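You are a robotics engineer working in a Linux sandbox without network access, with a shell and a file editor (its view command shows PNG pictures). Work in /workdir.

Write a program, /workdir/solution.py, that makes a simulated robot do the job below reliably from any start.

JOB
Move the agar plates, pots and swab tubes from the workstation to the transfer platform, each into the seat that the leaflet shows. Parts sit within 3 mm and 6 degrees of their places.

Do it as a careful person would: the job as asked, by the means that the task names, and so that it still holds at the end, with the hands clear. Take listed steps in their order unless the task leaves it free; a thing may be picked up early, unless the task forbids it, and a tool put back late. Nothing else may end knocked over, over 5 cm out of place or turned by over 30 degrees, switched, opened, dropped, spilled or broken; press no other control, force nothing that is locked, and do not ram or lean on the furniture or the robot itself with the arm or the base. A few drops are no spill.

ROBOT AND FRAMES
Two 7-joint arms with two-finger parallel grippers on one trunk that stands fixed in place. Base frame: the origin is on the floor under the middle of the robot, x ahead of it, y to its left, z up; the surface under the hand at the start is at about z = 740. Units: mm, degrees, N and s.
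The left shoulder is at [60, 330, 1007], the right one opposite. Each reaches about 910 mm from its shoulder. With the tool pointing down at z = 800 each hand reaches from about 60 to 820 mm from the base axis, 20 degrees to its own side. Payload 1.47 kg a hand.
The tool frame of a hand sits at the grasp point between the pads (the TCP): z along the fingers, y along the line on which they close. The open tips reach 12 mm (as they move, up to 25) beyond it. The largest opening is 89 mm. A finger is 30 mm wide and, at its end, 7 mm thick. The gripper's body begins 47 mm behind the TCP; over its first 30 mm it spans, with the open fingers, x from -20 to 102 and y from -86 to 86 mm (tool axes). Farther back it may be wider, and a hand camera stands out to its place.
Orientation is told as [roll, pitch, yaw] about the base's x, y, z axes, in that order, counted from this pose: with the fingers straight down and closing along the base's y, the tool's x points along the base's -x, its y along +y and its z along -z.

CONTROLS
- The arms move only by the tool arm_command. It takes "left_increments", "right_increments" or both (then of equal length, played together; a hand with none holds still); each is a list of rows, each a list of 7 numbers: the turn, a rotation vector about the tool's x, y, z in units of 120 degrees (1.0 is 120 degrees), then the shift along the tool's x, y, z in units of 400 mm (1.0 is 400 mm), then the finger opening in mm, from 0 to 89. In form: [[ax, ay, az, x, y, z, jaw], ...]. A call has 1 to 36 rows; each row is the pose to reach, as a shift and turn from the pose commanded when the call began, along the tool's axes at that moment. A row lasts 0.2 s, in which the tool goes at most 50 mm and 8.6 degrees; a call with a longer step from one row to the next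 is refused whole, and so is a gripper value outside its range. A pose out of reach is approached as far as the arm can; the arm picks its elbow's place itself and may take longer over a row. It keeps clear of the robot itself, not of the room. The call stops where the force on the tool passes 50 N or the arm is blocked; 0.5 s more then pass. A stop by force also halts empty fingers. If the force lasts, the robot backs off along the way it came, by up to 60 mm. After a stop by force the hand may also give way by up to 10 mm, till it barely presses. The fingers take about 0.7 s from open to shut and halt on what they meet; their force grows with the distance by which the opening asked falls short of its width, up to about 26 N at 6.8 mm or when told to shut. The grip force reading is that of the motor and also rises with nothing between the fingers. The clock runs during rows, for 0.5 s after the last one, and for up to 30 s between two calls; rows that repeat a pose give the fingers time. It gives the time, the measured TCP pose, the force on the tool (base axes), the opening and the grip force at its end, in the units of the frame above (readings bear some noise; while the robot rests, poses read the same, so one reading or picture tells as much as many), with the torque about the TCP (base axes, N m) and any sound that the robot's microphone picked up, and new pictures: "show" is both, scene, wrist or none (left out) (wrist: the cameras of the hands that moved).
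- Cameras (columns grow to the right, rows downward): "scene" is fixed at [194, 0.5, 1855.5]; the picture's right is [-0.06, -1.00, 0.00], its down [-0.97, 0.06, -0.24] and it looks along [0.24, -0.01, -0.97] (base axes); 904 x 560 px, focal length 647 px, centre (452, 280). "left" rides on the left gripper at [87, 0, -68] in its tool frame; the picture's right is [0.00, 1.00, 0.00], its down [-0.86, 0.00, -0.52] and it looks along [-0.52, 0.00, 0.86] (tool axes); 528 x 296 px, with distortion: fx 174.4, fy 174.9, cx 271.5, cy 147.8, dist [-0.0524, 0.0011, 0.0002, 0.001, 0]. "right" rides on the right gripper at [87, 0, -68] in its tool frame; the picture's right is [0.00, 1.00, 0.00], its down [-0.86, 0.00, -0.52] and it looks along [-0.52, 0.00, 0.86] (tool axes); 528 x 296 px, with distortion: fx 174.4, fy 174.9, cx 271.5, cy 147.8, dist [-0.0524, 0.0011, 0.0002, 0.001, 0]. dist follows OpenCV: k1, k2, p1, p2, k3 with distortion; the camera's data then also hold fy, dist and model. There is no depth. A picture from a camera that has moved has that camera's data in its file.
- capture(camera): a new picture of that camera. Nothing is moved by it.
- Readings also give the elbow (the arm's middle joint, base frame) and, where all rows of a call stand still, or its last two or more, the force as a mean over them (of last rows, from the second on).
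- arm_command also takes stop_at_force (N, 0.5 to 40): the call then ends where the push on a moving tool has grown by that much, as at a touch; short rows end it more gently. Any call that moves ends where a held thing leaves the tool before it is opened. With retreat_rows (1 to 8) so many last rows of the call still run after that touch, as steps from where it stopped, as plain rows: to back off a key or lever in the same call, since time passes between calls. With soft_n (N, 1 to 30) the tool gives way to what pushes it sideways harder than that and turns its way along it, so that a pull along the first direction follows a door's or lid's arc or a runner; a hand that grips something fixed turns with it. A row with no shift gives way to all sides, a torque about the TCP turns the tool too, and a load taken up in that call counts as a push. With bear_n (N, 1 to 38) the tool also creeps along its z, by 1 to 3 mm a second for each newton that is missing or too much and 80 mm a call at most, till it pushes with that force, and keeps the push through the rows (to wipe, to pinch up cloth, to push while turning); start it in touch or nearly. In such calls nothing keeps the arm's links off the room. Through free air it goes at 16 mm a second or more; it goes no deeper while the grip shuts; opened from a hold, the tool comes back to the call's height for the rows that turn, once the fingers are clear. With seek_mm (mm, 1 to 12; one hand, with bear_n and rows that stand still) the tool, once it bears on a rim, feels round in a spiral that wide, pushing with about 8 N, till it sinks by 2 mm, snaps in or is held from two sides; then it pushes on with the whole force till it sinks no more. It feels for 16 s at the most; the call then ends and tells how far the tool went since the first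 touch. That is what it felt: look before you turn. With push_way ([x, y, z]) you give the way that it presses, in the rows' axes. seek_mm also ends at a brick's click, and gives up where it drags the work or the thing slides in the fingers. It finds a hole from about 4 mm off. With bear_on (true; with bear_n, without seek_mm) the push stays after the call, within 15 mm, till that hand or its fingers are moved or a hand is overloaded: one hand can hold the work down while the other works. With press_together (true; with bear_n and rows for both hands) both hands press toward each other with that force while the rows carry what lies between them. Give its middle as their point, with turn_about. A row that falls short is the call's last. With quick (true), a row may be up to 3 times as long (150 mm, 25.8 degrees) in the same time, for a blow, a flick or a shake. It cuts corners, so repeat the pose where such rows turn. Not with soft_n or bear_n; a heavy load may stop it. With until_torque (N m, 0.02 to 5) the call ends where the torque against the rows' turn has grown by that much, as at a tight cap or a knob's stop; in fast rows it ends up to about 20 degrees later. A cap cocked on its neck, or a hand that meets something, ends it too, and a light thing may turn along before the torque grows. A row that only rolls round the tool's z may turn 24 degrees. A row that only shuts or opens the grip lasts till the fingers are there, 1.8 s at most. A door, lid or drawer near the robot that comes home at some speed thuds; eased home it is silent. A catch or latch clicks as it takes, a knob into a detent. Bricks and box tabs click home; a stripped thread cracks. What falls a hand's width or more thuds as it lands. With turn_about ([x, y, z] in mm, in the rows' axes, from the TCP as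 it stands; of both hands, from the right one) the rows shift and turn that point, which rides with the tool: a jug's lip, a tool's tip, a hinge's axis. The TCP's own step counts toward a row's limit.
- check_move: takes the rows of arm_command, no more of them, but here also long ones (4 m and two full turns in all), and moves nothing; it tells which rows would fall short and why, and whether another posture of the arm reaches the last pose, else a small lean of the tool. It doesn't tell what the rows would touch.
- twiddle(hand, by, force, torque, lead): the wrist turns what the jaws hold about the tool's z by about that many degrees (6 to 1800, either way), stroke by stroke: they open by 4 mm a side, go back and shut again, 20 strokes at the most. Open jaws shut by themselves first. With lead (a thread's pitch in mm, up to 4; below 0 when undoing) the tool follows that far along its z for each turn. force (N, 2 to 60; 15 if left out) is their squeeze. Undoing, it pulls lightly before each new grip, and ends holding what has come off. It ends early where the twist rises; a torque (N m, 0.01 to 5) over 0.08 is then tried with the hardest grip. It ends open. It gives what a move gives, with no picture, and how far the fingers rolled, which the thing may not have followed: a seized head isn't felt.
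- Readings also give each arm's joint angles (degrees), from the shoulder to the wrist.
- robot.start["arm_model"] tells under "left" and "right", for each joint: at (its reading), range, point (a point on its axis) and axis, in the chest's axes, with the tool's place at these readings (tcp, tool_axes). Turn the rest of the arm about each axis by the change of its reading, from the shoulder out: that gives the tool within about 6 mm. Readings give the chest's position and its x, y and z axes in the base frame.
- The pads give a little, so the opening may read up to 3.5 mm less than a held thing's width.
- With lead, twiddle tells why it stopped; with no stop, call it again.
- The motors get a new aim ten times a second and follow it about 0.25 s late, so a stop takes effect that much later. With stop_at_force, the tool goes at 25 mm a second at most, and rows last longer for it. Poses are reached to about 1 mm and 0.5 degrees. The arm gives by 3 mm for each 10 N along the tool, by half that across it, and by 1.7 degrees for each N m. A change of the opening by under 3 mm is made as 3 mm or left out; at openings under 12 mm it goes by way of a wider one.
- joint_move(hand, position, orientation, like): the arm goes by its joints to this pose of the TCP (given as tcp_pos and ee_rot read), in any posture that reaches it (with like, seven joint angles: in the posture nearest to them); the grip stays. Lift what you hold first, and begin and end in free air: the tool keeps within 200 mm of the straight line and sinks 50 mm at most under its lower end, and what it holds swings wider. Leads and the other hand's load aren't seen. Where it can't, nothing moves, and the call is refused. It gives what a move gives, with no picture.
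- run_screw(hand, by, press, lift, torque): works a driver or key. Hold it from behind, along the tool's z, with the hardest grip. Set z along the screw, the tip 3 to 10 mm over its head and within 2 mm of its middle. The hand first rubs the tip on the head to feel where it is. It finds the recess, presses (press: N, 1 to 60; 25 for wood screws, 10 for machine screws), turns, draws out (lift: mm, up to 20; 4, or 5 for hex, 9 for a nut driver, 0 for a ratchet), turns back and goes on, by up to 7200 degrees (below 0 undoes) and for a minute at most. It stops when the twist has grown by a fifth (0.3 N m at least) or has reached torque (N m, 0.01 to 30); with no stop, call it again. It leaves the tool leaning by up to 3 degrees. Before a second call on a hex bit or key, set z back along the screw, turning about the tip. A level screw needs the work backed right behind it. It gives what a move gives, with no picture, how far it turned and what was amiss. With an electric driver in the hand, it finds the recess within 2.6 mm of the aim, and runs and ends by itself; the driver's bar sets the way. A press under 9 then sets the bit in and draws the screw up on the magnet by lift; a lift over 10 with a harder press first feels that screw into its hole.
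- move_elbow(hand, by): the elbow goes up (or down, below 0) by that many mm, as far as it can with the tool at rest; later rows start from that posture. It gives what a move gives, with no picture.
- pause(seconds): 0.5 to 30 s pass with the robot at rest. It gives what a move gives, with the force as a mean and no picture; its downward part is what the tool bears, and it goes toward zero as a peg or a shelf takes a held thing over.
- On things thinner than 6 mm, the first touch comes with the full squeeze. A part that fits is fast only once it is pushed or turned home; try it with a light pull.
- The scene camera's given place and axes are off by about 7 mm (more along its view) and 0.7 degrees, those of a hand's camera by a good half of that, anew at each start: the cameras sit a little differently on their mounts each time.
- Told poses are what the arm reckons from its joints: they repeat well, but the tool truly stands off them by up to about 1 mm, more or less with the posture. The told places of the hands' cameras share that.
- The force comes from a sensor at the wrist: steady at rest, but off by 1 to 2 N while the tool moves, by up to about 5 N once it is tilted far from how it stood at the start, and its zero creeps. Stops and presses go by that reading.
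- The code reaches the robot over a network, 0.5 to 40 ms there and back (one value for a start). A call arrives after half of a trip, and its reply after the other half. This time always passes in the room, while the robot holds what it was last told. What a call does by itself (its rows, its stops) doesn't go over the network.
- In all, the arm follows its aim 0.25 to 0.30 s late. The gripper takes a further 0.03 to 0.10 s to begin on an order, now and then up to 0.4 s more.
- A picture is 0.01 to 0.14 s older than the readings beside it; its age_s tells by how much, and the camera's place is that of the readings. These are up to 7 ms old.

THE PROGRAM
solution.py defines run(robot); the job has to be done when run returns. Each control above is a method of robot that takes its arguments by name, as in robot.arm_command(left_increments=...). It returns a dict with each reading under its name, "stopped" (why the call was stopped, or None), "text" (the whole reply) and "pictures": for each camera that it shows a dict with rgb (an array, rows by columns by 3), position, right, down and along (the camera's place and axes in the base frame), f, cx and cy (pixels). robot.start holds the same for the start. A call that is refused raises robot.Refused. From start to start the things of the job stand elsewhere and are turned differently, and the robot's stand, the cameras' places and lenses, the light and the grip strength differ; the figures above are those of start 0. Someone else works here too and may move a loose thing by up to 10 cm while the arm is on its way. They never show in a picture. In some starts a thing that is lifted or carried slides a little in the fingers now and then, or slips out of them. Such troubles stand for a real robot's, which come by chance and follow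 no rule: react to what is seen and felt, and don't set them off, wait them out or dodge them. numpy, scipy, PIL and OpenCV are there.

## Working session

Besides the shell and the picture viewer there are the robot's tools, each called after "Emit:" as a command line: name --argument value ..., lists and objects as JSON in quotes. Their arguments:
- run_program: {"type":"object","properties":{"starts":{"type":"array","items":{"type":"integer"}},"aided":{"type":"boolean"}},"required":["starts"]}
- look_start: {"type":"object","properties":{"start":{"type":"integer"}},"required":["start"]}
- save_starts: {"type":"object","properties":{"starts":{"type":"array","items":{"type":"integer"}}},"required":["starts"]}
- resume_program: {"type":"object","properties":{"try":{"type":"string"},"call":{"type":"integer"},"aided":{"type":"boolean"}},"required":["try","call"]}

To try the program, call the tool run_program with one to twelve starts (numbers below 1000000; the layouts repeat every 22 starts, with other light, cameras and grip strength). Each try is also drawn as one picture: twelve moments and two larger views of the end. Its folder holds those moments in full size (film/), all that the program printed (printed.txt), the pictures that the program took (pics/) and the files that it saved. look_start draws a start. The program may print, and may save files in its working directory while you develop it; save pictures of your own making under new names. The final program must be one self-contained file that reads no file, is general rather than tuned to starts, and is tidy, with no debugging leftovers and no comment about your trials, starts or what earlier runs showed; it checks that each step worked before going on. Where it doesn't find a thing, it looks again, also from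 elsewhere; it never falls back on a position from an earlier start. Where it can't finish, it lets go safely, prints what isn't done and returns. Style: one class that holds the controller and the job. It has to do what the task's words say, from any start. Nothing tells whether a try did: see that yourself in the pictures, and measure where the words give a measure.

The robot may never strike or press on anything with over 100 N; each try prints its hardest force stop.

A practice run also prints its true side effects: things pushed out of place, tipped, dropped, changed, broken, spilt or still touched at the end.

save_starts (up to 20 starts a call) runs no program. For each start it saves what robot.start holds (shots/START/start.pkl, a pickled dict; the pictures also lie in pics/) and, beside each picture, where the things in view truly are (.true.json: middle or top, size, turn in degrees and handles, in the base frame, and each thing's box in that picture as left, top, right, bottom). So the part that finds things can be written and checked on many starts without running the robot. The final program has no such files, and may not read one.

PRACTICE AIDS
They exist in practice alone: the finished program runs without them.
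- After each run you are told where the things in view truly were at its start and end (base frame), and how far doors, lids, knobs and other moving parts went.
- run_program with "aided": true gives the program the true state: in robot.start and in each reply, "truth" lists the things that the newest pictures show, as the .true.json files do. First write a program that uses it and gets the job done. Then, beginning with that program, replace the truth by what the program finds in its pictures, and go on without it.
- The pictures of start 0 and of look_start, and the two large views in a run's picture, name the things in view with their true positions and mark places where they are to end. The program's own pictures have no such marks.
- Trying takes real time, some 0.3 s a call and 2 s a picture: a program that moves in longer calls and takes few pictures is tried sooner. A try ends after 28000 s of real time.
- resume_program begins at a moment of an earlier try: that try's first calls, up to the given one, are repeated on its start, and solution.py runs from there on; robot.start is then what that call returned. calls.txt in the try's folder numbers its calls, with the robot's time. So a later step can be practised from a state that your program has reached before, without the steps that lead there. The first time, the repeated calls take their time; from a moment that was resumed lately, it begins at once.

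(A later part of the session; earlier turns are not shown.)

```bash
cd /workdir && sed -n 420,900p src/cell.py
```

```text
        place, axes = self.pose(hand)
        sag = (self.posture(hand, place[None], axes[None]).elbow_height[0]
               - self.state[hand + "_elbow"][2])
        if sag > 15:
            try:
                self.state = self.robot.move_elbow(hand=hand, by=float(sag))
            except self.robot.Refused:
                return
            self.check_load()

    def travel(self, hand, place, axes, width=None):
        """Go up, across and down to a pose in free air, with the other arm out of the way."""
        other = HANDS[hand == "right"]
        if other not in self.parked and place[1] * self.arms[other].shoulder[1] > -330 * 330:
            self.park(other)
        start, goal = self.polar_now(hand), self.polar(hand, place, axes)
        widest = max(self.state[hand + "_width"], width or 0)
        corners = self.route(hand, start, goal, self.hand_balls(widest, self.load),
                             self.obstacles(hand))
        if corners is None:
            raise Setback(f"the {hand} hand finds no clear way")
        if corners[1][2] > start[2] + 1 and (width or self.load):
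            self.play(hand, *self.sweep(hand, corners[:2]))
            corners = corners[1:]
        if width:
            self.jaw[hand] = min(width, WIDE_OPEN)
        stopped = self.play(hand, *self.sweep(hand, corners), settle=1)
        if stopped or np.linalg.norm(self.pose(hand)[0] - place) > 8:
            raise Setback(f"the {hand} hand did not get where it should")
        self.raise_elbow(hand)

    def park(self, hand):
        side = 1 if hand == "left" else -1
        place = self.arms[hand].shoulder + [215, 70 * side, 40]
        heading = 90 if self.polar_now(hand)[5] < 180 else 270
        self.travel(hand, place, self.attitude(0, self.bearing(hand, place) + heading))
        self.parked.add(hand)

    # ---------------------------------------------------------------- pictures

    def camera(self, view, mount=None):
        """The camera's true place and axes: those that were told, corrected for its mount."""
        if mount is None:
            mount = self.mount[view.hand] if view.hand else np.zeros(6)
        return (view.place + view.axes @ mount[:3],
                view.axes @ Rotation.from_rotvec(mount[3:], degrees=True).as_matrix())

    def project(self, view, points, mount=None):
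        """Pixels of points; those well outside the field of view land outside the picture."""
        place, axes = self.camera(view, mount)
        local = (points - place) @ axes
        depth = np.maximum(local[..., 2], 1e-3)
        x, y = local[..., 0] / depth, local[..., 1] / depth
        shrink = np.minimum(1, 2.4 / np.maximum(np.hypot(x, y), 1e-9))
        x, y = x * shrink, y * shrink
        k1, k2, p1, p2, k3 = view.dist
        r2 = x * x + y * y
        gain = 1 + r2 * (k1 + r2 * (k2 + r2 * k3))
        bent = np.stack([x * gain + 2 * p1 * x * y + p2 * (r2 + 2 * x * x),
                         y * gain + 2 * p2 * x * y + p1 * (r2 + 2 * y * y)], -1)
        return bent * view.lens[[0, 1], [0, 1]] + view.lens[:2, 2]

    def rays(self, view, pixels):
        flat = cv2.undistortPoints(np.array(pixels, float).reshape(-1, 1, 2), view.lens, view.dist)
        return self.unit(np.insert(flat[:, 0], 2, 1, axis=1) @ self.camera(view)[1].T)

    def at_height(self, view, pixels, height):
        place, rays = self.camera(view)[0], self.rays(view, pixels)
        return place + rays * (height - place[2]) / np.minimum(rays[:, 2:], -0.02)

    @staticmethod
    def sample(image, pixels):
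        flat = pixels.reshape(-1, pixels.shape[-2], 2).astype(np.float32)
        values = cv2.remap(image, flat, None, cv2.INTER_LINEAR, borderMode=cv2.BORDER_REPLICATE)
        return values.reshape(pixels.shape[:-1] + image.shape[2:])

    def shown(self, view, pixels):
        """Which pixels lie in the picture and clear of the hand."""
        return self.sample(view.free, pixels) > 0.99

    def as_view(self, picture, hand=None):
        axes = np.column_stack([picture["right"], picture["down"], picture["along"]])
        lens = np.array([[picture["f"], 0, picture["cx"]],
                         [0, picture.get("fy", picture["f"]), picture["cy"]], [0, 0, 1]])
        return Record(hand=hand, place=np.array(picture["position"], float), lens=lens,
                      axes=Rotation.from_matrix(axes).as_matrix(), blobs={},
                      dist=np.array(picture.get("dist", np.zeros(5)), float))

    def table_white(self, picture):
        """The camera's reading for a neutral grey as bright as the table in front of the robot."""
        grid = np.array(list(product(range(300, 480, 12), range(-300, 450, 12), [740])), float)
        x, y = self.project(self.as_view(picture), grid).round().astype(int).T
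        height, width = picture["rgb"].shape[:2]
        inside = (x >= 0) & (x < width) & (y >= 0) & (y < 0.55 * height)
        return np.median(picture["rgb"][y[inside], x[inside]], axis=0) / TABLE_TINT

    def look(self, hand):
        picture = self.robot.capture(camera=hand)["pictures"][hand]
        view = self.as_view(picture, hand)
        view.image = cv2.GaussianBlur((picture["rgb"] / self.white[hand]).astype(np.float32),
                                      (0, 0), 0.6)
        view.tool, view.width = self.pose(hand), self.state[hand + "_width"]
        self.mask_hand(view)
        return view

    def mask_hand(self, view):
        hidden = np.zeros(view.image.shape[:2], np.uint8)
        place, axes = self.camera(view)
        for piece in self.hand_pieces(view.width)[:7]:
            points = piece @ view.tool[1].T + view.tool[0]
            pixels = self.project(view, points[(points - place) @ axes[:, 2] > 12])
            cv2.fillConvexPoly(hidden, cv2.convexHull(pixels.round().astype(np.int32)), 1)
        hidden[[0, -1]] = hidden[:, [0, -1]] = 1
        size = 5 if self.mount[view.hand].any() else 15
        view.free = 1 - cv2.dilate(hidden, np.ones((size, size))).astype(np.float32)
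        view.blobs = {}

    @staticmethod
    def chroma(rgb):
        """Hue and strength of colours as complex numbers."""
        rgb = np.asarray(rgb)
        red, green, blue = rgb[..., 0], rgb[..., 1], rgb[..., 2]
        return red - (green + blue) / 2 + 0.866j * (green - blue)

    def blobs(self, view, colour):
        """The patches of one colour, each with how far it extends in every direction."""
        if colour in view.blobs:
            return view.blobs[colour]
        rgb, least, most = COLOURS[colour]
        chroma, value = self.chroma(view.image), view.image.max(2)
        saturation = np.abs(chroma) / (value + 0.04)
        free = view.free.copy()
        if colour == "black":
            closed = cv2.morphologyEx(np.minimum(value, 1), cv2.MORPH_CLOSE, np.ones((41, 41)))
            score, floor = (closed - value) / (closed + 0.04) * free, 0.22
        else:
            turned = chroma / self.chroma(rgb) * abs(self.chroma(rgb))
            score, floor = turned.real - 1.5 * np.abs(turned.imag), 0.035
            rival = ((saturation > most) & (score > 0.1)).astype(np.uint8)
            free[cv2.dilate(cv2.erode(rival, np.ones((2, 2))), np.ones((7, 7))) > 0] = 0
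        score = cv2.GaussianBlur(score.astype(np.float32), (0, 0), 0.5)
        crest = np.maximum(0.5 * cv2.dilate(score, np.ones((5, 5))), floor)
        fine = cv2.resize(score - crest, None, fx=ZOOM, fy=ZOOM, interpolation=cv2.INTER_LINEAR)
        mask = (fine > 0) & (cv2.resize(free, None, fx=ZOOM, fy=ZOOM) > 0.5)
        mask = cv2.morphologyEx(mask.astype(np.uint8), cv2.MORPH_OPEN, np.ones((3, 3)))
        inner = cv2.erode(free, np.ones((3, 3)))
        found = []
        for contour in cv2.findContours(mask, cv2.RETR_EXTERNAL, cv2.CHAIN_APPROX_NONE)[0]:
            area = cv2.contourArea(contour) / ZOOM ** 2
            if area < 10:
                continue
            outline = (contour[:, 0] + 0.5) / ZOOM - 0.5
            along = outline @ RING[:, :2].T
            tips = outline[along.argmax(0)]
            middle = (outline.min(0) + outline.max(0)) / 2
            core = middle + (tips - middle) * np.array([0.25, 0.5, 0.75])[:, None, None]
            if not least <= np.percentile(self.sample(saturation, core), 70) <= most:
                continue
            found.append(Record(view=view, outline=outline, middle=middle, tips=tips, area=area,
                                extent=along.max(0) + 0.25 / ZOOM,
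                                valid=self.sample(inner, tips) > 0.99,
                                value=np.median(self.sample(value, core))))
        view.blobs[colour] = found
        return found

    def extent(self, view, points, mount=None):
        return (self.project(view, points, mount) @ RING[:, :2].T).max(0)

    # ---------------------------------------------------------------- platform and leaflet

    @staticmethod
    def polygon(corners, spacing):
        """Points along the sides of a polygon, and the directions of the sides there."""
        corners = np.array(corners, float)
        points, tangents = [], []
        for a, b in zip(corners, np.roll(corners, -1, axis=0)):
            length = np.linalg.norm(b - a)
            shares = np.linspace(0, 1, int(length / spacing) + 3)[1:-1, None]
            points.append(a + (b - a) * shares)
            tangents.append(np.tile((b - a) / length, (len(shares), 1)))
        return np.vstack(points), np.vstack(tangents)

    def platform_outline(self):
        curves = [self.polygon([(x0, y0, z), (x0, y1, z), (x1, y1, z), (x1, y0, z)], 6)
                  for (x0, x1), (y0, y1), (_, z) in (PLATE_ROW, POT_BLOCK, TUBE_BLOCK)]
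        curves += [(RING * kind.bore + [x, y, FLOOR + kind.depth], np.cross(UP, RING))
                   for kind in KINDS for x, y in kind.seats]
        return [np.vstack(column) for column in zip(*curves)]

    def plan_outline(self):
        (x0, x1), (y0, y1), _ = DECK
        rings = [RING * kind.radius + [x, y, 0] for kind in (PLATE, POT) for x, y in kind.seats]
        curves = [self.polygon(self.on_plan(ring[::2]), 99) for ring in rings]
        curves.append(self.polygon(self.on_plan([(x0, y0), (x0, y1), (x1, y1), (x1, y0)]), 4))
        half, length = SHEET_SIZE[0] / 2, SHEET_SIZE[1]
        curves.append(self.polygon(self.on_sheet(np.array([-half, half, half, -half]),
                                                 np.array([3, 3, length, length])), 12))
        return [np.vstack(column) for column in zip(*curves)]

    def edges(self, view, points, tangents, mount, reach):
        """For model points, the strongest edges within reach pixels across their curves."""
        pixels = self.project(view, points, mount)
        normals = self.unit(self.project(view, points + tangents, mount) - pixels)[:, ::-1] * [-1, 1]
        steps = np.arange(-reach - 1, reach + 1.01, 0.25)
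        profile = self.sample(view.image, pixels[:, None] + normals[:, None] * steps[:, None])
        slope, steps = np.linalg.norm(profile[:, 8:] - profile[:, :-8], axis=2), steps[4:-4]
        best = (slope * np.exp(-0.5 * (steps / reach) ** 2)).argmax(1)
        found = pixels + normals * steps[best, None]
        good = ((best > 0) & (best < len(steps) - 1) & (slope.max(1) > 0.08)
                & self.shown(view, pixels) & self.shown(view, found))
        return good, found[good], normals[good]

    def align(self, views, outline, start, prior, spread, reaches):
        """Fit a fixture's place (4 values) and the camera's mount (6) to the edges in the views.

        Gives those values and the number of edge points that agree with them.
        """
        x = np.array(start, float)
        for reach in reaches:
            points, tangents = self.placed(x, outline[0]), outline[1] @ self.turn("z", x[3]).T
            matches = [self.edges(view, points, tangents, x[4:], reach) for view in views]

            def misfit(trial):
                moved = self.placed(trial, outline[0])
                return np.concatenate([
                    ((self.project(view, moved[good], trial[4:]) - found) * normals).sum(1)
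                    for view, (good, found, normals) in zip(views, matches)])

            x = self.solve(misfit, x, prior, spread, reach / 4, 1.5, 3)
        return x, int((np.abs(misfit(x)) < 0.6).sum())

    def spot_platform(self, view):
        """The platform's rough place from its amber block and the black one beside it, or None."""
        spans = np.array(TUBE_BLOCK, float)
        size, middle = np.ptp(spans[:2], axis=1), spans.mean(1)
        for blob in sorted(self.blobs(view, "amber"), key=lambda b: -b.area)[:2]:
            flat = self.at_height(view, blob.outline, self.table + spans[2, 1])[:, :2]
            centre, sides, yaw = cv2.minAreaRect(flat.astype(np.float32))
            if blob.valid.mean() < 0.85 or np.abs(np.sort(sides) - size - 10).max() > 28:
                continue
            options = []
            for heading in yaw + 90 * (sides[0] > sides[1]) + np.array([0, 180]):
                place = np.array([*centre, self.table, (heading + 180) % 360 - 180])
                place[:2] = self.placed(place, -middle)[:2]
                probes = self.placed(place, [(87, y, POT_BLOCK[2][1]) for y in (-25, 32, 95)])
                options.append((self.sample(view.image, self.project(view, probes)).mean(), place))
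            return min(options, key=lambda option: option[0])[1]
        return None

    def calibrate(self, hand, views, settled):
        """Fit the hand camera's mount on the platform, and the platform too unless it is settled."""
        corners = np.array(list(product(*TUBE_BLOCK)), float)
        prior = np.r_[self.platform, np.zeros(6)]
        spread = np.r_[[0] * 4 if settled else [40, 40, 0.7, 10], 6, 6, 8, 0.7, 0.7, 0.7]
        blocks = []
        for view in views:
            expected = self.extent(view, self.placed(prior, corners))
            gaps = [(np.abs(blob.extent - expected)[blob.valid].mean(), i)
                    for i, blob in enumerate(self.blobs(view, "amber")) if blob.valid.mean() > 0.4]
            if gaps and min(gaps)[0] < 18:
                blocks.append(view.blobs["amber"][min(gaps)[1]])
        x = prior
        if blocks:
            def misfit(trial):
                moved = self.placed(trial, corners)
                return np.concatenate([(self.extent(b.view, moved, trial[4:]) - b.extent)[b.valid]
                                       for b in blocks])

            for scale in (8, 3, 1):
                x = self.solve(misfit, x, prior, spread, scale, 2, 3)
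        x, agreeing = self.align(views, self.platform_outline(), x, prior, spread, (5, 4, 3, 2, 2))
        if agreeing < 110 * len(views):
            return False
        self.platform, self.table, self.mount[hand] = x[:4], x[2], x[4:]
        for view in views:
            self.mask_hand(view)
        return True

    def spot_leaflet(self, views):
        """The leaflet's place from the look of its plan, or None."""
        patches = [([(x, y) for x in (66, 108) for y in (-45, -75, -115, -152)], COLOURS["amber"][0]),
                   ([(x, y) for x in (64, 110) for y in (-22, 32, 95, 154)], (0.25, 0.25, 0.25)),
                   ([(x, y) for x in (-30, 30) for y in (-152, -78, 0, 78, 152)], (0.9, 0.9, 0.9)),
                   ([(x, y) for x in (-70, 145) for y in (-150, -75, 0, 75, 150)], (1.5, 1.5, 1.4))]
        probes = self.on_plan(np.vstack([points for points, _ in patches]))
        pattern = np.vstack([[rgb] * len(points) for points, rgb in patches]).ravel()
        pattern = self.unit(pattern - pattern.mean())
        anchor = self.on_plan(np.mean(TUBE_BLOCK, axis=1))
        guesses = []
        for view in views:
            for blob in self.blobs(view, "amber"):
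                centre = self.at_height(view, blob.middle, self.table + anchor[2])[0]
                if blob.valid.all() and self.within(self.platform, centre)[0] > DECK[0][1]:
                    guesses += [np.r_[centre - self.turn("z", yaw) @ anchor, yaw]
                                for yaw in self.platform[3] + np.arange(-30, 31, 2.5)]
        if not guesses:
            return None
        points = np.array([self.placed(guess, probes) for guess in guesses])
        votes = np.zeros(len(guesses))
        for view in views:
            pixels = self.project(view, points)
            seen = self.sample(view.image, pixels).reshape(len(guesses), -1)
            likeness = self.unit(seen - seen.mean(1, keepdims=True)) @ pattern
            votes += np.maximum(likeness - 0.5, 0) * (self.shown(view, pixels).mean(1) > 0.7)
        if votes.max() < 0.3:
            return None
        return self.fit_leaflet(views, guesses[votes.argmax()])

    def fit_leaflet(self, views, place):
        start = np.r_[place, self.mount[views[0].hand]]
        return self.align(views, self.plan_outline(), start, start, [10, 10, 1, 4] + [0] * 6,
                          (4, 3, 2, 1.5))[0][:4]

    def read_plan(self, views):
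        """The parts in loading order, each with its seat, or None if the plan is not legible."""
        parts = []
        for kind in KINDS:
            tints = []
            for x, y in kind.seats:
                points = self.placed(self.leaflet,
                                     self.on_plan(RING[::4] * kind.radius * 0.35 + [x, y, 0]))
                readings = []
                for view in views:
                    pixels = self.project(view, points)
                    if self.shown(view, pixels).all():
                        readings.append((np.linalg.det(np.cov(pixels.T)),
                                         self.sample(view.image, pixels).mean(0)))
                if not readings:
                    return None
                sizes, colours = zip(*readings)
                tints.append(np.average(colours, axis=0, weights=np.square(sizes)))
            tints = np.array(tints)
            tints = self.unit((tints - tints.mean(0)).ravel())
            matches = []
            for order in permutations(kind.colours):
                palette = np.array([COLOURS[colour][0] for colour in order])
                matches.append((self.unit((palette - palette.mean(0)).ravel()) @ tints, order))
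            (second, _), (best, order) = sorted(matches)[-2:]
            if best < 0.8 or 1 - second < 1.5 * (1 - best):
                return None
            parts += [Record(name=f"{colour} {kind.name}", kind=kind, colour=colour, seat=seat,
                             foot=None, axis=UP, steady=False, sights=[], last=None, seated=False,
                             tries=0) for colour, seat in zip(order[::-1], kind.seats[::-1])]
        return parts

    def spot_swab_box(self, views):
        """A solid round the large pink print of the box of swabs, if there is one."""
        height, best = self.table + SWAB_BOX_HEIGHT, None
        for view in views:
            outlines = [self.at_height(view, blob.outline, height)
                        for blob in self.blobs(view, "pink")]
            outlines = [o for o in outlines if 90 < np.ptp(o, axis=0).max() < 260]
            if outlines:
                points = np.vstack(outlines)
                span = np.linalg.norm(points.mean(0) - view.place)
                if best is None or span < best[0]:
                    best = span, points
        if best is None:
            return None
        low, high = best[1].min(0), best[1].max(0)
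        spans = [(low[0], max(high[0], low[0] + 110)), (low[1] - 5, high[1] + 5), (self.table, height)]
        return self.block(np.zeros(4), spans)
```

```bash
cd /workdir && cat dev/base.py dev/mont.py dev/vis.py; cat solution.py; ls runs shots/0 shots/0/pics; python -c "
import json,glob
f=glob.glob('shots/0/pics/*scene*.true.json')[0]
d=json.load(open(f)); print(type(d)); print(json.dumps(d)[:1500])"
```

```text
import numpy as np, pickle, time, cv2
from scipy.spatial.transform import Rotation as Rot
R0=np.diag([-1.,1,-1])
def ori(r,p,y): return Rot.from_euler('xyz',[r,p,y],degrees=True).as_matrix()@R0
SH={'left':np.array([60,330,1007.]),'right':np.array([60,-330,1007.])}
class Base:
    def __init__(s,robot):
        s.r=robot; s.st=robot.start; s.log=[]; s.jaw={'left':89,'right':89}
    def pose(s,h): return np.array(s.st[h+'_tcp_pos']),ori(*s.st[h+'_ee_rot'])
    def az(s,h,p): return np.degrees(np.arctan2(p[1]-SH[h][1],p[0]-SH[h][0]))
    def cmd(s,h,poses,jaw=None,hold=0,**k):
        if jaw is not None: s.jaw[h]=jaw
        poses=list(poses)+[poses[-1]]*hold
        p0,Ra=s.pose(h)
        while poses:
            part,poses=poses[:36],poses[36:]
            rows=[list(Rot.from_matrix(Ra.T@R).as_rotvec(degrees=True)/120)+list(Ra.T@(p-p0)/400)+[s.jaw[h]] for p,R in part]
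            s.st=s.r.arm_command(**{h+'_increments':rows},**k)
            p0,Ra=part[-1]
            if s.st['stopped']: break
        return s.st
    def line(s,h,p,R=None,step=40,**k):
        p0,Ra=s.pose(h); p=np.array(p,float); R=Ra if R is None else R
        rv=Rot.from_matrix(Ra.T@R).as_rotvec()
        n=int(max(np.ceil(np.linalg.norm(p-p0)/step),np.ceil(np.degrees(np.linalg.norm(rv))/8),1))
        return s.cmd(h,[(p0+(p-p0)*i/n,Ra@Rot.from_rotvec(rv*i/n).as_matrix()) for i in range(1,n+1)],**k)
    def path(s,h,p,yaw,tilt=0):
        p0,Ra=s.pose(h); p=np.array(p,float)
        r,pt,y=s.st[h+'_ee_rot']
        a0,a1=s.az(h,p0),s.az(h,p)
        A=np.array([a0,np.hypot(*(p0-SH[h])[:2]),p0[2],(y-a0)%360,-pt,r]); B=np.array([a1,np.hypot(*(p-SH[h])[:2]),p[2],(yaw-a1)%360,tilt,0])
        n=int(max(np.ceil((np.linalg.norm(p-p0)*1.1)/42),np.ceil(np.hypot(B[0]+B[3]-A[0]-A[3],B[4]-A[4])/8),1))
        out=[]
        for i in range(1,n+1):
            a,rad,z,psi,t,ro=A+(B-A)*i/n
            out.append((np.array([SH[h][0]+rad*np.cos(np.radians(a)),SH[h][1]+rad*np.sin(np.radians(a)),z]),ori(ro,-t,a+psi)))
        return out
    def go(s,h,p,yaw,tilt=0,**k):
        s.cmd(h,s.path(h,p,yaw,tilt),**k); s.show(h,'go',p,ori(0,-tilt,yaw))
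    def show(s,h,tag='',p=None,R=None):
        q,Q=s.pose(h); e=''
        if p is not None: e=f' err {np.round(q-p,1)}'
        if R is not None: e+=f' {np.degrees(Rot.from_matrix(R.T@Q).magnitude()):.2f}'
        print(tag,h[0],q,e,'q',np.round(s.st[h+'_joint angles']).astype(int),'F',s.st[h+'_wrist_force'],'w',s.st[h+'_width'],s.st[h+'_grasp_force'],s.st['stopped'] or '',s.st['clock'])
    def cap(s,h,tag=''):
        c=s.r.capture(camera=h)
        s.log.append(dict(h=h,tag=tag,st={k:v for k,v in s.st.items() if k not in('pictures','scene','left','right')},pic=c['pictures'][h],truth=c.get('truth')))
        return c
    def save(s): pickle.dump(s.log,open('log.pkl','wb'))
import sys,pickle,numpy as np,cv2
def mont(ims,fn,cols=3,scale=1):
    h=max(i.shape[0] for i in ims); w=max(i.shape[1] for i in ims)
    rows=(len(ims)+cols-1)//cols
    W=np.zeros((rows*h,cols*w,3),np.uint8)
    for i,m in enumerate(ims): W[(i//cols)*h:(i//cols)*h+m.shape[0],(i%cols)*w:(i%cols)*w+m.shape[1]]=m
    if scale!=1: W=cv2.resize(W,None,fx=scale,fy=scale,interpolation=cv2.INTER_AREA if scale<1 else cv2.INTER_CUBIC)
    cv2.imwrite(fn,W[...,::-1])
import numpy as np, cv2, pickle
from scipy.spatial.transform import Rotation as Rot
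from scipy.ndimage import map_coordinates
from scipy.optimize import least_squares
from mont import mont
def cam(pic,m=np.zeros(6)):
    A=np.array([pic['right'],pic['down'],pic['along']],float).T
    U,_,Vt=np.linalg.svd(A); A=U@Vt
    return np.array(pic['position'])+A@m[:3], A@Rot.from_rotvec(m[3:],degrees=True).as_matrix()
def proj(pic,P,m=np.zeros(6)):
    c,A=cam(pic,m); X=(np.asarray(P,float)-c)@A
    z=np.maximum(X[...,2],1e-3); x=X[...,0]/z; y=X[...,1]/z
    k1,k2,p1,p2,k3=pic.get('dist',np.zeros(5)); r2=np.minimum(x*x+y*y,6); g=1+k1*r2+k2*r2*r2+k3*r2**3
    xd=x*g+2*p1*x*y+p2*(r2+2*x*x); yd=y*g+p1*(r2+2*y*y)+2*p2*x*y
    return np.stack([xd*pic['f']+pic['cx'],yd*pic.get('fy',pic['f'])+pic['cy']],-1)
def ortho(pic,z,x0,x1,y0,y1,s=2,m=np.zeros(6)):
    X,Y=np.meshgrid(np.arange(x1,x0,-1/s),np.arange(y1,y0,-1/s),indexing='ij')
    uv=proj(pic,np.stack([X,Y,np.full_like(X,z)],-1),m).astype(np.float32)
    return cv2.remap(pic['rgb'],uv[...,0],uv[...,1],cv2.INTER_CUBIC)
import sys; sys.path.insert(0,'/workdir/dev')
from base import *
def run(robot):
    b=Base(robot); h='left'; b.show=lambda *a:None
    T={}
    def upd(tag,name=None):
        c=b.cap(h,tag)
        for t in c['truth']:
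            o=T.get(t['name'])
            if o and t['name']!=name and np.linalg.norm(np.subtract(o['centre'],t['centre']))>2.5: print('MOVED',tag,t['name'],o['centre'],t['centre'],t['tilt'],b.st['clock'])
            T[t['name']]=t
        if name:
            p,R=b.pose(h); t=T[name]
            return f"{tag}:{np.round(R.T@(np.array(t['centre'])-p)).astype(int).tolist()}t{t['tilt']}w{b.st[h+'_width']:.0f}"
    b.go('right',[330,-400,1050],-90,0)
    b.go(h,[450,150,1050],60,0); upd('s')
    for name in list(T):
        t=T[name]; c=np.array(t['centre'])
        if name=='leaflet' or t['tilt']>1 or np.hypot(*(c-SH[h])[:2])>(700 if 'tube' not in name else 770) or (c[1]<T['pink-capped swab tube']['centre'][1]+20 and 'tube' not in name) or name.startswith('pink'): continue
        w=t['size'][0]; dz={57:20,42:36,15:38}[int(w)]
        def score(y):
            e=np.array([-np.sin(np.radians(y)),np.cos(np.radians(y))]); f=np.array([e[1],-e[0]])
            pts=[c[:2]+e*45,c[:2]-e*45,c[:2]+e*70,c[:2]-e*70,c[:2]-f*87]
            return min(np.linalg.norm(np.array(o['centre'][:2])-q) for n,o in T.items() if n!=name for q in pts)
        a=b.az(h,c); yaw=max([a+k for k in range(40,320,20)],key=score); tl=0
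        if 'tube' in name: yaw,tl=a+180,-22
        elif score(yaw)<55: continue
        b.go(h,[c[0],c[1],930],yaw,tl,jaw=w+22); upd('over '+name); c=np.array(T[name]['centre'])
        b.line(h,c+[0,0,dz+45],hold=2); upd('pre '+name); c=np.array(T[name]['centre'])
        b.line(h,c+[0,0,dz+45],hold=2); b.line(h,c+[0,0,dz],step=5,stop_at_force=6); upd('open '+name)
        b.cmd(h,[b.pose(h)],jaw=0,hold=1); o=[upd('grip',name)]
        b.line(h,[c[0],c[1],930]); o.append(upd('lift',name))
        b.go(h,[450,c[1]-50,930],yaw,tl); o.append(upd('carry',name))
        b.go(h,[c[0],c[1],930],yaw,tl); o.append(upd('back',name))
        b.line(h,c+[0,0,dz+(55 if 'tube' in name else 25)],hold=2); o.append(upd('low',name))
        if b.st[h+'_width']>5: b.line(h,c+[0,0,dz-3],step=4,stop_at_force=5)
        b.cmd(h,[b.pose(h)],jaw=w+20,hold=1); b.line(h,[c[0],c[1],930]); upd('end',name)
        print(name[:3],name[-4:],' '.join(o),'end',(np.array(T[name]['centre'])-c).astype(int).tolist(),T[name]['tilt'])
    b.save()
runs:
003_start23
004_start0
005_start0
006_start0
007_start13
007_start16
007_start21
007_start3
007_start5
007_start7

shots/0:
pics
start.pkl

shots/0/pics:
000_left.json
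000_left.png
000_left.true.json
000_right.json
000_right.png
000_right.true.json
000_scene.json
000_scene.png
000_scene.true.json
<class 'dict'>
{"time_s": 0.0, "things": [{"name": "brown agar plate", "centre": [366.0, 58.0, 748.0], "size": [57.0, 57.0, 16.0], "yaw": 52.0, "tilt": 0, "foot_top_z": [740.0, 756.0], "box": [396, 334, 430, 368]}, {"name": "red agar plate", "centre": [636.0, 176.0, 754.0], "size": [57.0, 57.0, 16.0], "yaw": -70.0, "tilt": 0, "foot_top_z": [746.0, 762.0], "box": [324, 191, 356, 223]}, {"name": "yellow agar plate", "centre": [576.0, 70.0, 754.0], "size": [57.0, 57.0, 16.0], "yaw": 123.0, "tilt": 0, "foot_top_z": [746.0, 762.0], "box": [384, 218, 416, 250]}, {"name": "purple agar plate", "centre": [626.0, 305.0, 748.0], "size": [57.0, 57.0, 16.0], "yaw": -77.0, "tilt": 0, "foot_top_z": [740.0, 756.0], "box": [253, 201, 286, 233]}, {"name": "green-capped pot", "centre": [440.0, 297.0, 775.0], "size": [42.0, 42.0, 71.0], "yaw": 116.0, "tilt": 0, "foot_top_z": [740.0, 811.0], "box": [261, 301, 285, 329]}, {"name": "orange-capped pot", "centre": [394.0, 168.0, 775.0], "size": [42.0, 42.0, 71.0], "yaw": 165.0, "tilt": 0, "foot_top_z": [740.0, 811.0], "box": [330, 321, 359, 350]}, {"name": "blue-capped pot", "centre": [711.0, 260.0, 775.0], "size": [42.0, 42.0, 71.0], "yaw": 170.0, "tilt": 0, "foot_top_z": [740.0, 811.0], "box": [274, 147, 304, 183]}, {"name": "pink-capped swab tube", "centre": [729.0, 5.0, 788.0], "size": [15.0, 15.0, 85.0], "yaw": -90.0, "tilt": 0, "foot_top_z": [746.0, 831.0], "box": [426, 131, 435, 154]}, {"name": "black-capped swab tube", "centre": [729.0, 95.0, 788.0], "size"
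```

View /workdir/start0/pics/000_scene.png

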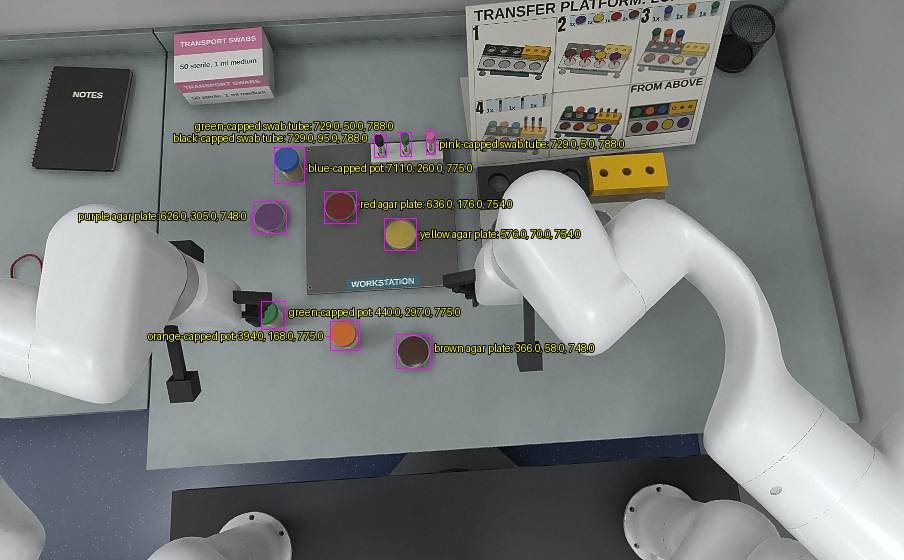

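```bash
cd /workdir && cat > dev/truth.py <<'E'
import json,glob,numpy as np
def truth(s):
    T={}
    for f in glob.glob(f'/workdir/shots/{s}/pics/*.true.json'):
        for t in json.load(open(f))['things']: T[t['name']]=t
    return T
if __name__=='__main__':
    for s in range(22):
        T=truth(s); o=[]
        for n,t in sorted(T.items(),key=lambda kv:kv[0][::-1]):
            k={'e':'P','t':'o'}[n[-1]] if 'tube' not in n else 't'
            if n=='leaflet': k='L'
            o.append(f"{n[:3]}{k}({t['centre'][0]:.0f},{t['centre'][1]:.0f}"+(f",z{t['centre'][2]:.0f},t{t['tilt']}" if t['tilt']>1 and k!='L' else '')+')')
        print(s,len(T),' '.join(o))
E
python dev/truth.py; python - <<'E'
import pickle,numpy as np
for s in range(22):
    d=pickle.load(open(f'/workdir/shots/{s}/start.pkl','rb'))
    print(s,d['left_tcp_pos'],d['left_ee_rot'][2],d['right_tcp_pos'],d['right_ee_rot'][2],d['chest position'])
E
```

```text
0 10 blat(729,95) pint(729,5) gret(729,50) redP(636,176) purP(626,305) broP(366,58) yelP(576,70) orao(394,168) bluo(711,260) greo(440,297)
1 10 blat(729,95) pint(729,5) gret(729,50) redP(548,-39,z753,t10) purP(612,101) broP(620,232) yelP(782,203,z752,t8) orao(755,312) bluo(524,59) greo(716,-187)
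2 10 blat(729,195) pint(729,105) gret(729,150) redP(821,243) purP(687,274) broP(565,96) yelP(566,254) orao(412,89) bluo(564,395) greo(440,281,z759,t86)
3 10 blat(779,45) pint(779,-45) gret(779,0) redP(750,116) purP(592,27) broP(686,-11) yelP(568,197,z753,t11) orao(712,288) bluo(656,-101) greo(653,102)
4 10 blat(729,95) pint(729,5) gret(729,50) redP(846,123) purP(588,153) broP(551,331) yelP(460,255,z751,t7) orao(534,-11) bluo(780,301) greo(651,-45,z779,t13)
5 10 blat(729,95) pint(729,5) gret(729,50) redP(543,192) purP(644,146) broP(511,2) yelP(532,314) orao(864,134) bluo(675,57) greo(648,308)
6 11 blat(729,-105) pint(729,-195) gret(729,-150) redP(410,12) purP(750,103) broP(684,-24) yelP(603,116) leaL(834,-484) orao(876,-85) bluo(641,-118) greo(923,-182)
7 10 blat(729,145) pint(729,55) gret(729,100) redP(883,203) purP(333,232) broP(618,65) yelP(583,162) orao(647,248) bluo(669,149) greo(500,347)
8 10 blat(729,195) pint(729,105) gret(729,150) redP(536,121) purP(533,262) broP(614,427) yelP(389,174) orao(647,186) bluo(748,327) greo(823,92)
9 10 blat(729,145) pint(729,55) gret(729,100) redP(727,274) purP(856,128) broP(650,153) yelP(471,282,z753,t11) orao(707,-29) bluo(818,203) greo(556,192)
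10 10 blat(779,95) pint(779,5) gret(779,50) redP(648,335) purP(464,-36) broP(413,-154) yelP(514,253,z751,t8) orao(751,-161) bluo(671,36) greo(606,158)
11 10 blat(779,45) pint(779,-45) gret(779,0) redP(676,54) purP(671,287) broP(527,31,z754,t13) yelP(504,129,z751,t7) orao(763,249) bluo(523,275) greo(484,-175)
12 10 blat(729,95) pint(729,5) gret(729,50) redP(585,20) purP(461,114,z752,t8) broP(342,-72) yelP(596,253,z752,t9) orao(671,81) bluo(745,259) greo(900,128)
13 10 blat(729,145) pint(729,55) gret(729,100) redP(602,107) purP(881,173) broP(331,244) yelP(382,-29) orao(833,66) bluo(581,257) greo(593,373)
14 10 blat(729,195) pint(729,105) gret(729,150) redP(736,49,z751,t7) purP(393,253) broP(550,141) yelP(757,303) orao(828,191) bluo(517,386) greo(625,232)
15 10 blat(729,95) pint(729,5) gret(729,50) redP(612,94) purP(335,59) broP(494,-16) yelP(341,-52) orao(721,-146) bluo(691,230) greo(880,140)
16 10 blat(729,145) pint(729,55) gret(729,100) redP(537,220) purP(638,207) broP(546,100) yelP(326,89) orao(699,-24) bluo(646,353) greo(644,97)
17 10 blat(729,95) pint(729,5) gret(729,50) redP(782,315) purP(377,-106) broP(494,157) yelP(444,294) orao(796,-1) bluo(635,30) greo(630,136)
18 10 blat(729,195) pint(729,105) gret(729,150) redP(360,233) purP(738,329) broP(646,150) yelP(527,137) orao(904,202) bluo(423,38) greo(596,50,z779,t7)
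19 11 blat(729,195) pint(729,105) gret(729,150) redP(321,69) purP(525,264) broP(651,162) yelP(549,404) leaL(844,-197) orao(788,416) bluo(404,278) greo(913,166)
20 10 blat(729,95) pint(729,5) gret(729,50) redP(543,45) purP(711,249,z753,t10) broP(325,-86) yelP(876,147) orao(535,119) bluo(417,130) greo(717,-192)
21 10 blat(729,95) pint(729,5) gret(729,50) redP(661,100) purP(652,11) broP(665,187) yelP(490,262,z751,t7) orao(910,97) bluo(734,301) greo(452,62)
0 [372.6, 274.8, 1097.1] 0.1 [382.0, -85.5, 1089.0] 0.0 [-0.1, -0.1, 1007.2]
1 [446.1, 203.6, 1060.8] 0.0 [362.3, -148.9, 1091.5] 0.0 [-0.1, -0.0, 1007.0]
2 [376.9, 378.8, 1062.9] 0.0 [388.1, -51.6, 1105.3] 0.0 [-0.1, -0.3, 1006.9]
3 [364.8, 142.4, 1118.3] 0.1 [424.2, -183.1, 1039.8] 0.1 [0.1, -0.1, 1007.0]
4 [449.6, 322.5, 1045.2] -0.1 [459.2, -58.2, 1035.3] 0.0 [0.2, -0.0, 1007.1]
5 [408.8, 217.2, 1045.6] 0.0 [378.0, -102.7, 1064.5] 0.0 [0.0, -0.0, 1007.0]
6 [449.9, 109.0, 1036.1] 0.1 [502.4, -387.1, 1070.3] 0.1 [-0.1, -0.2, 1007.0]
7 [382.5, 260.2, 1098.5] 0.1 [528.3, -76.9, 1117.2] 0.0 [0.0, 0.1, 1007.1]
8 [354.9, 297.1, 1105.8] 0.1 [459.7, -52.7, 1036.7] 0.0 [-0.0, 0.0, 1006.9]
9 [434.1, 261.8, 1013.1] -0.1 [459.9, -54.5, 1025.9] -0.1 [0.2, -0.2, 1007.2]
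10 [418.2, 198.1, 1091.1] 0.1 [420.0, -194.2, 1075.9] 0.0 [-0.0, -0.2, 1006.9]
11 [353.0, 169.6, 1107.6] 0.0 [370.7, -128.9, 1087.4] 0.0 [0.0, -0.1, 1007.1]
12 [396.7, 238.3, 1086.9] 0.0 [442.7, -133.7, 1061.4] 0.0 [0.1, -0.0, 1007.0]
13 [389.7, 249.7, 1105.1] 0.0 [388.9, -43.1, 1087.2] 0.1 [-0.1, 0.1, 1006.8]
14 [381.0, 263.1, 1063.3] 0.0 [390.8, -26.4, 1047.1] 0.0 [-0.0, 0.0, 1007.0]
15 [424.0, 185.5, 1042.0] 0.1 [420.2, -195.2, 1016.0] -0.1 [0.0, -0.4, 1007.1]
16 [406.5, 220.7, 1067.9] 0.1 [384.2, -75.1, 1106.4] 0.0 [-0.1, -0.4, 1007.3]
17 [433.0, 282.7, 1048.9] 0.0 [435.0, -158.6, 1073.0] 0.1 [0.1, -0.0, 1006.8]
18 [410.1, 212.7, 1054.3] -0.1 [432.5, -165.4, 1048.6] 0.0 [0.0, 0.0, 1007.0]
19 [338.2, 316.2, 1120.0] 0.2 [498.1, -69.9, 1029.0] 0.0 [-0.1, 0.1, 1007.1]
20 [462.1, 171.4, 1056.6] 0.0 [442.0, -224.4, 1011.7] 0.1 [-0.2, -0.0, 1006.8]
21 [367.3, 280.9, 1112.6] 0.0 [384.9, -72.6, 1056.7] 0.0 [-0.0, -0.1, 1006.9]
```

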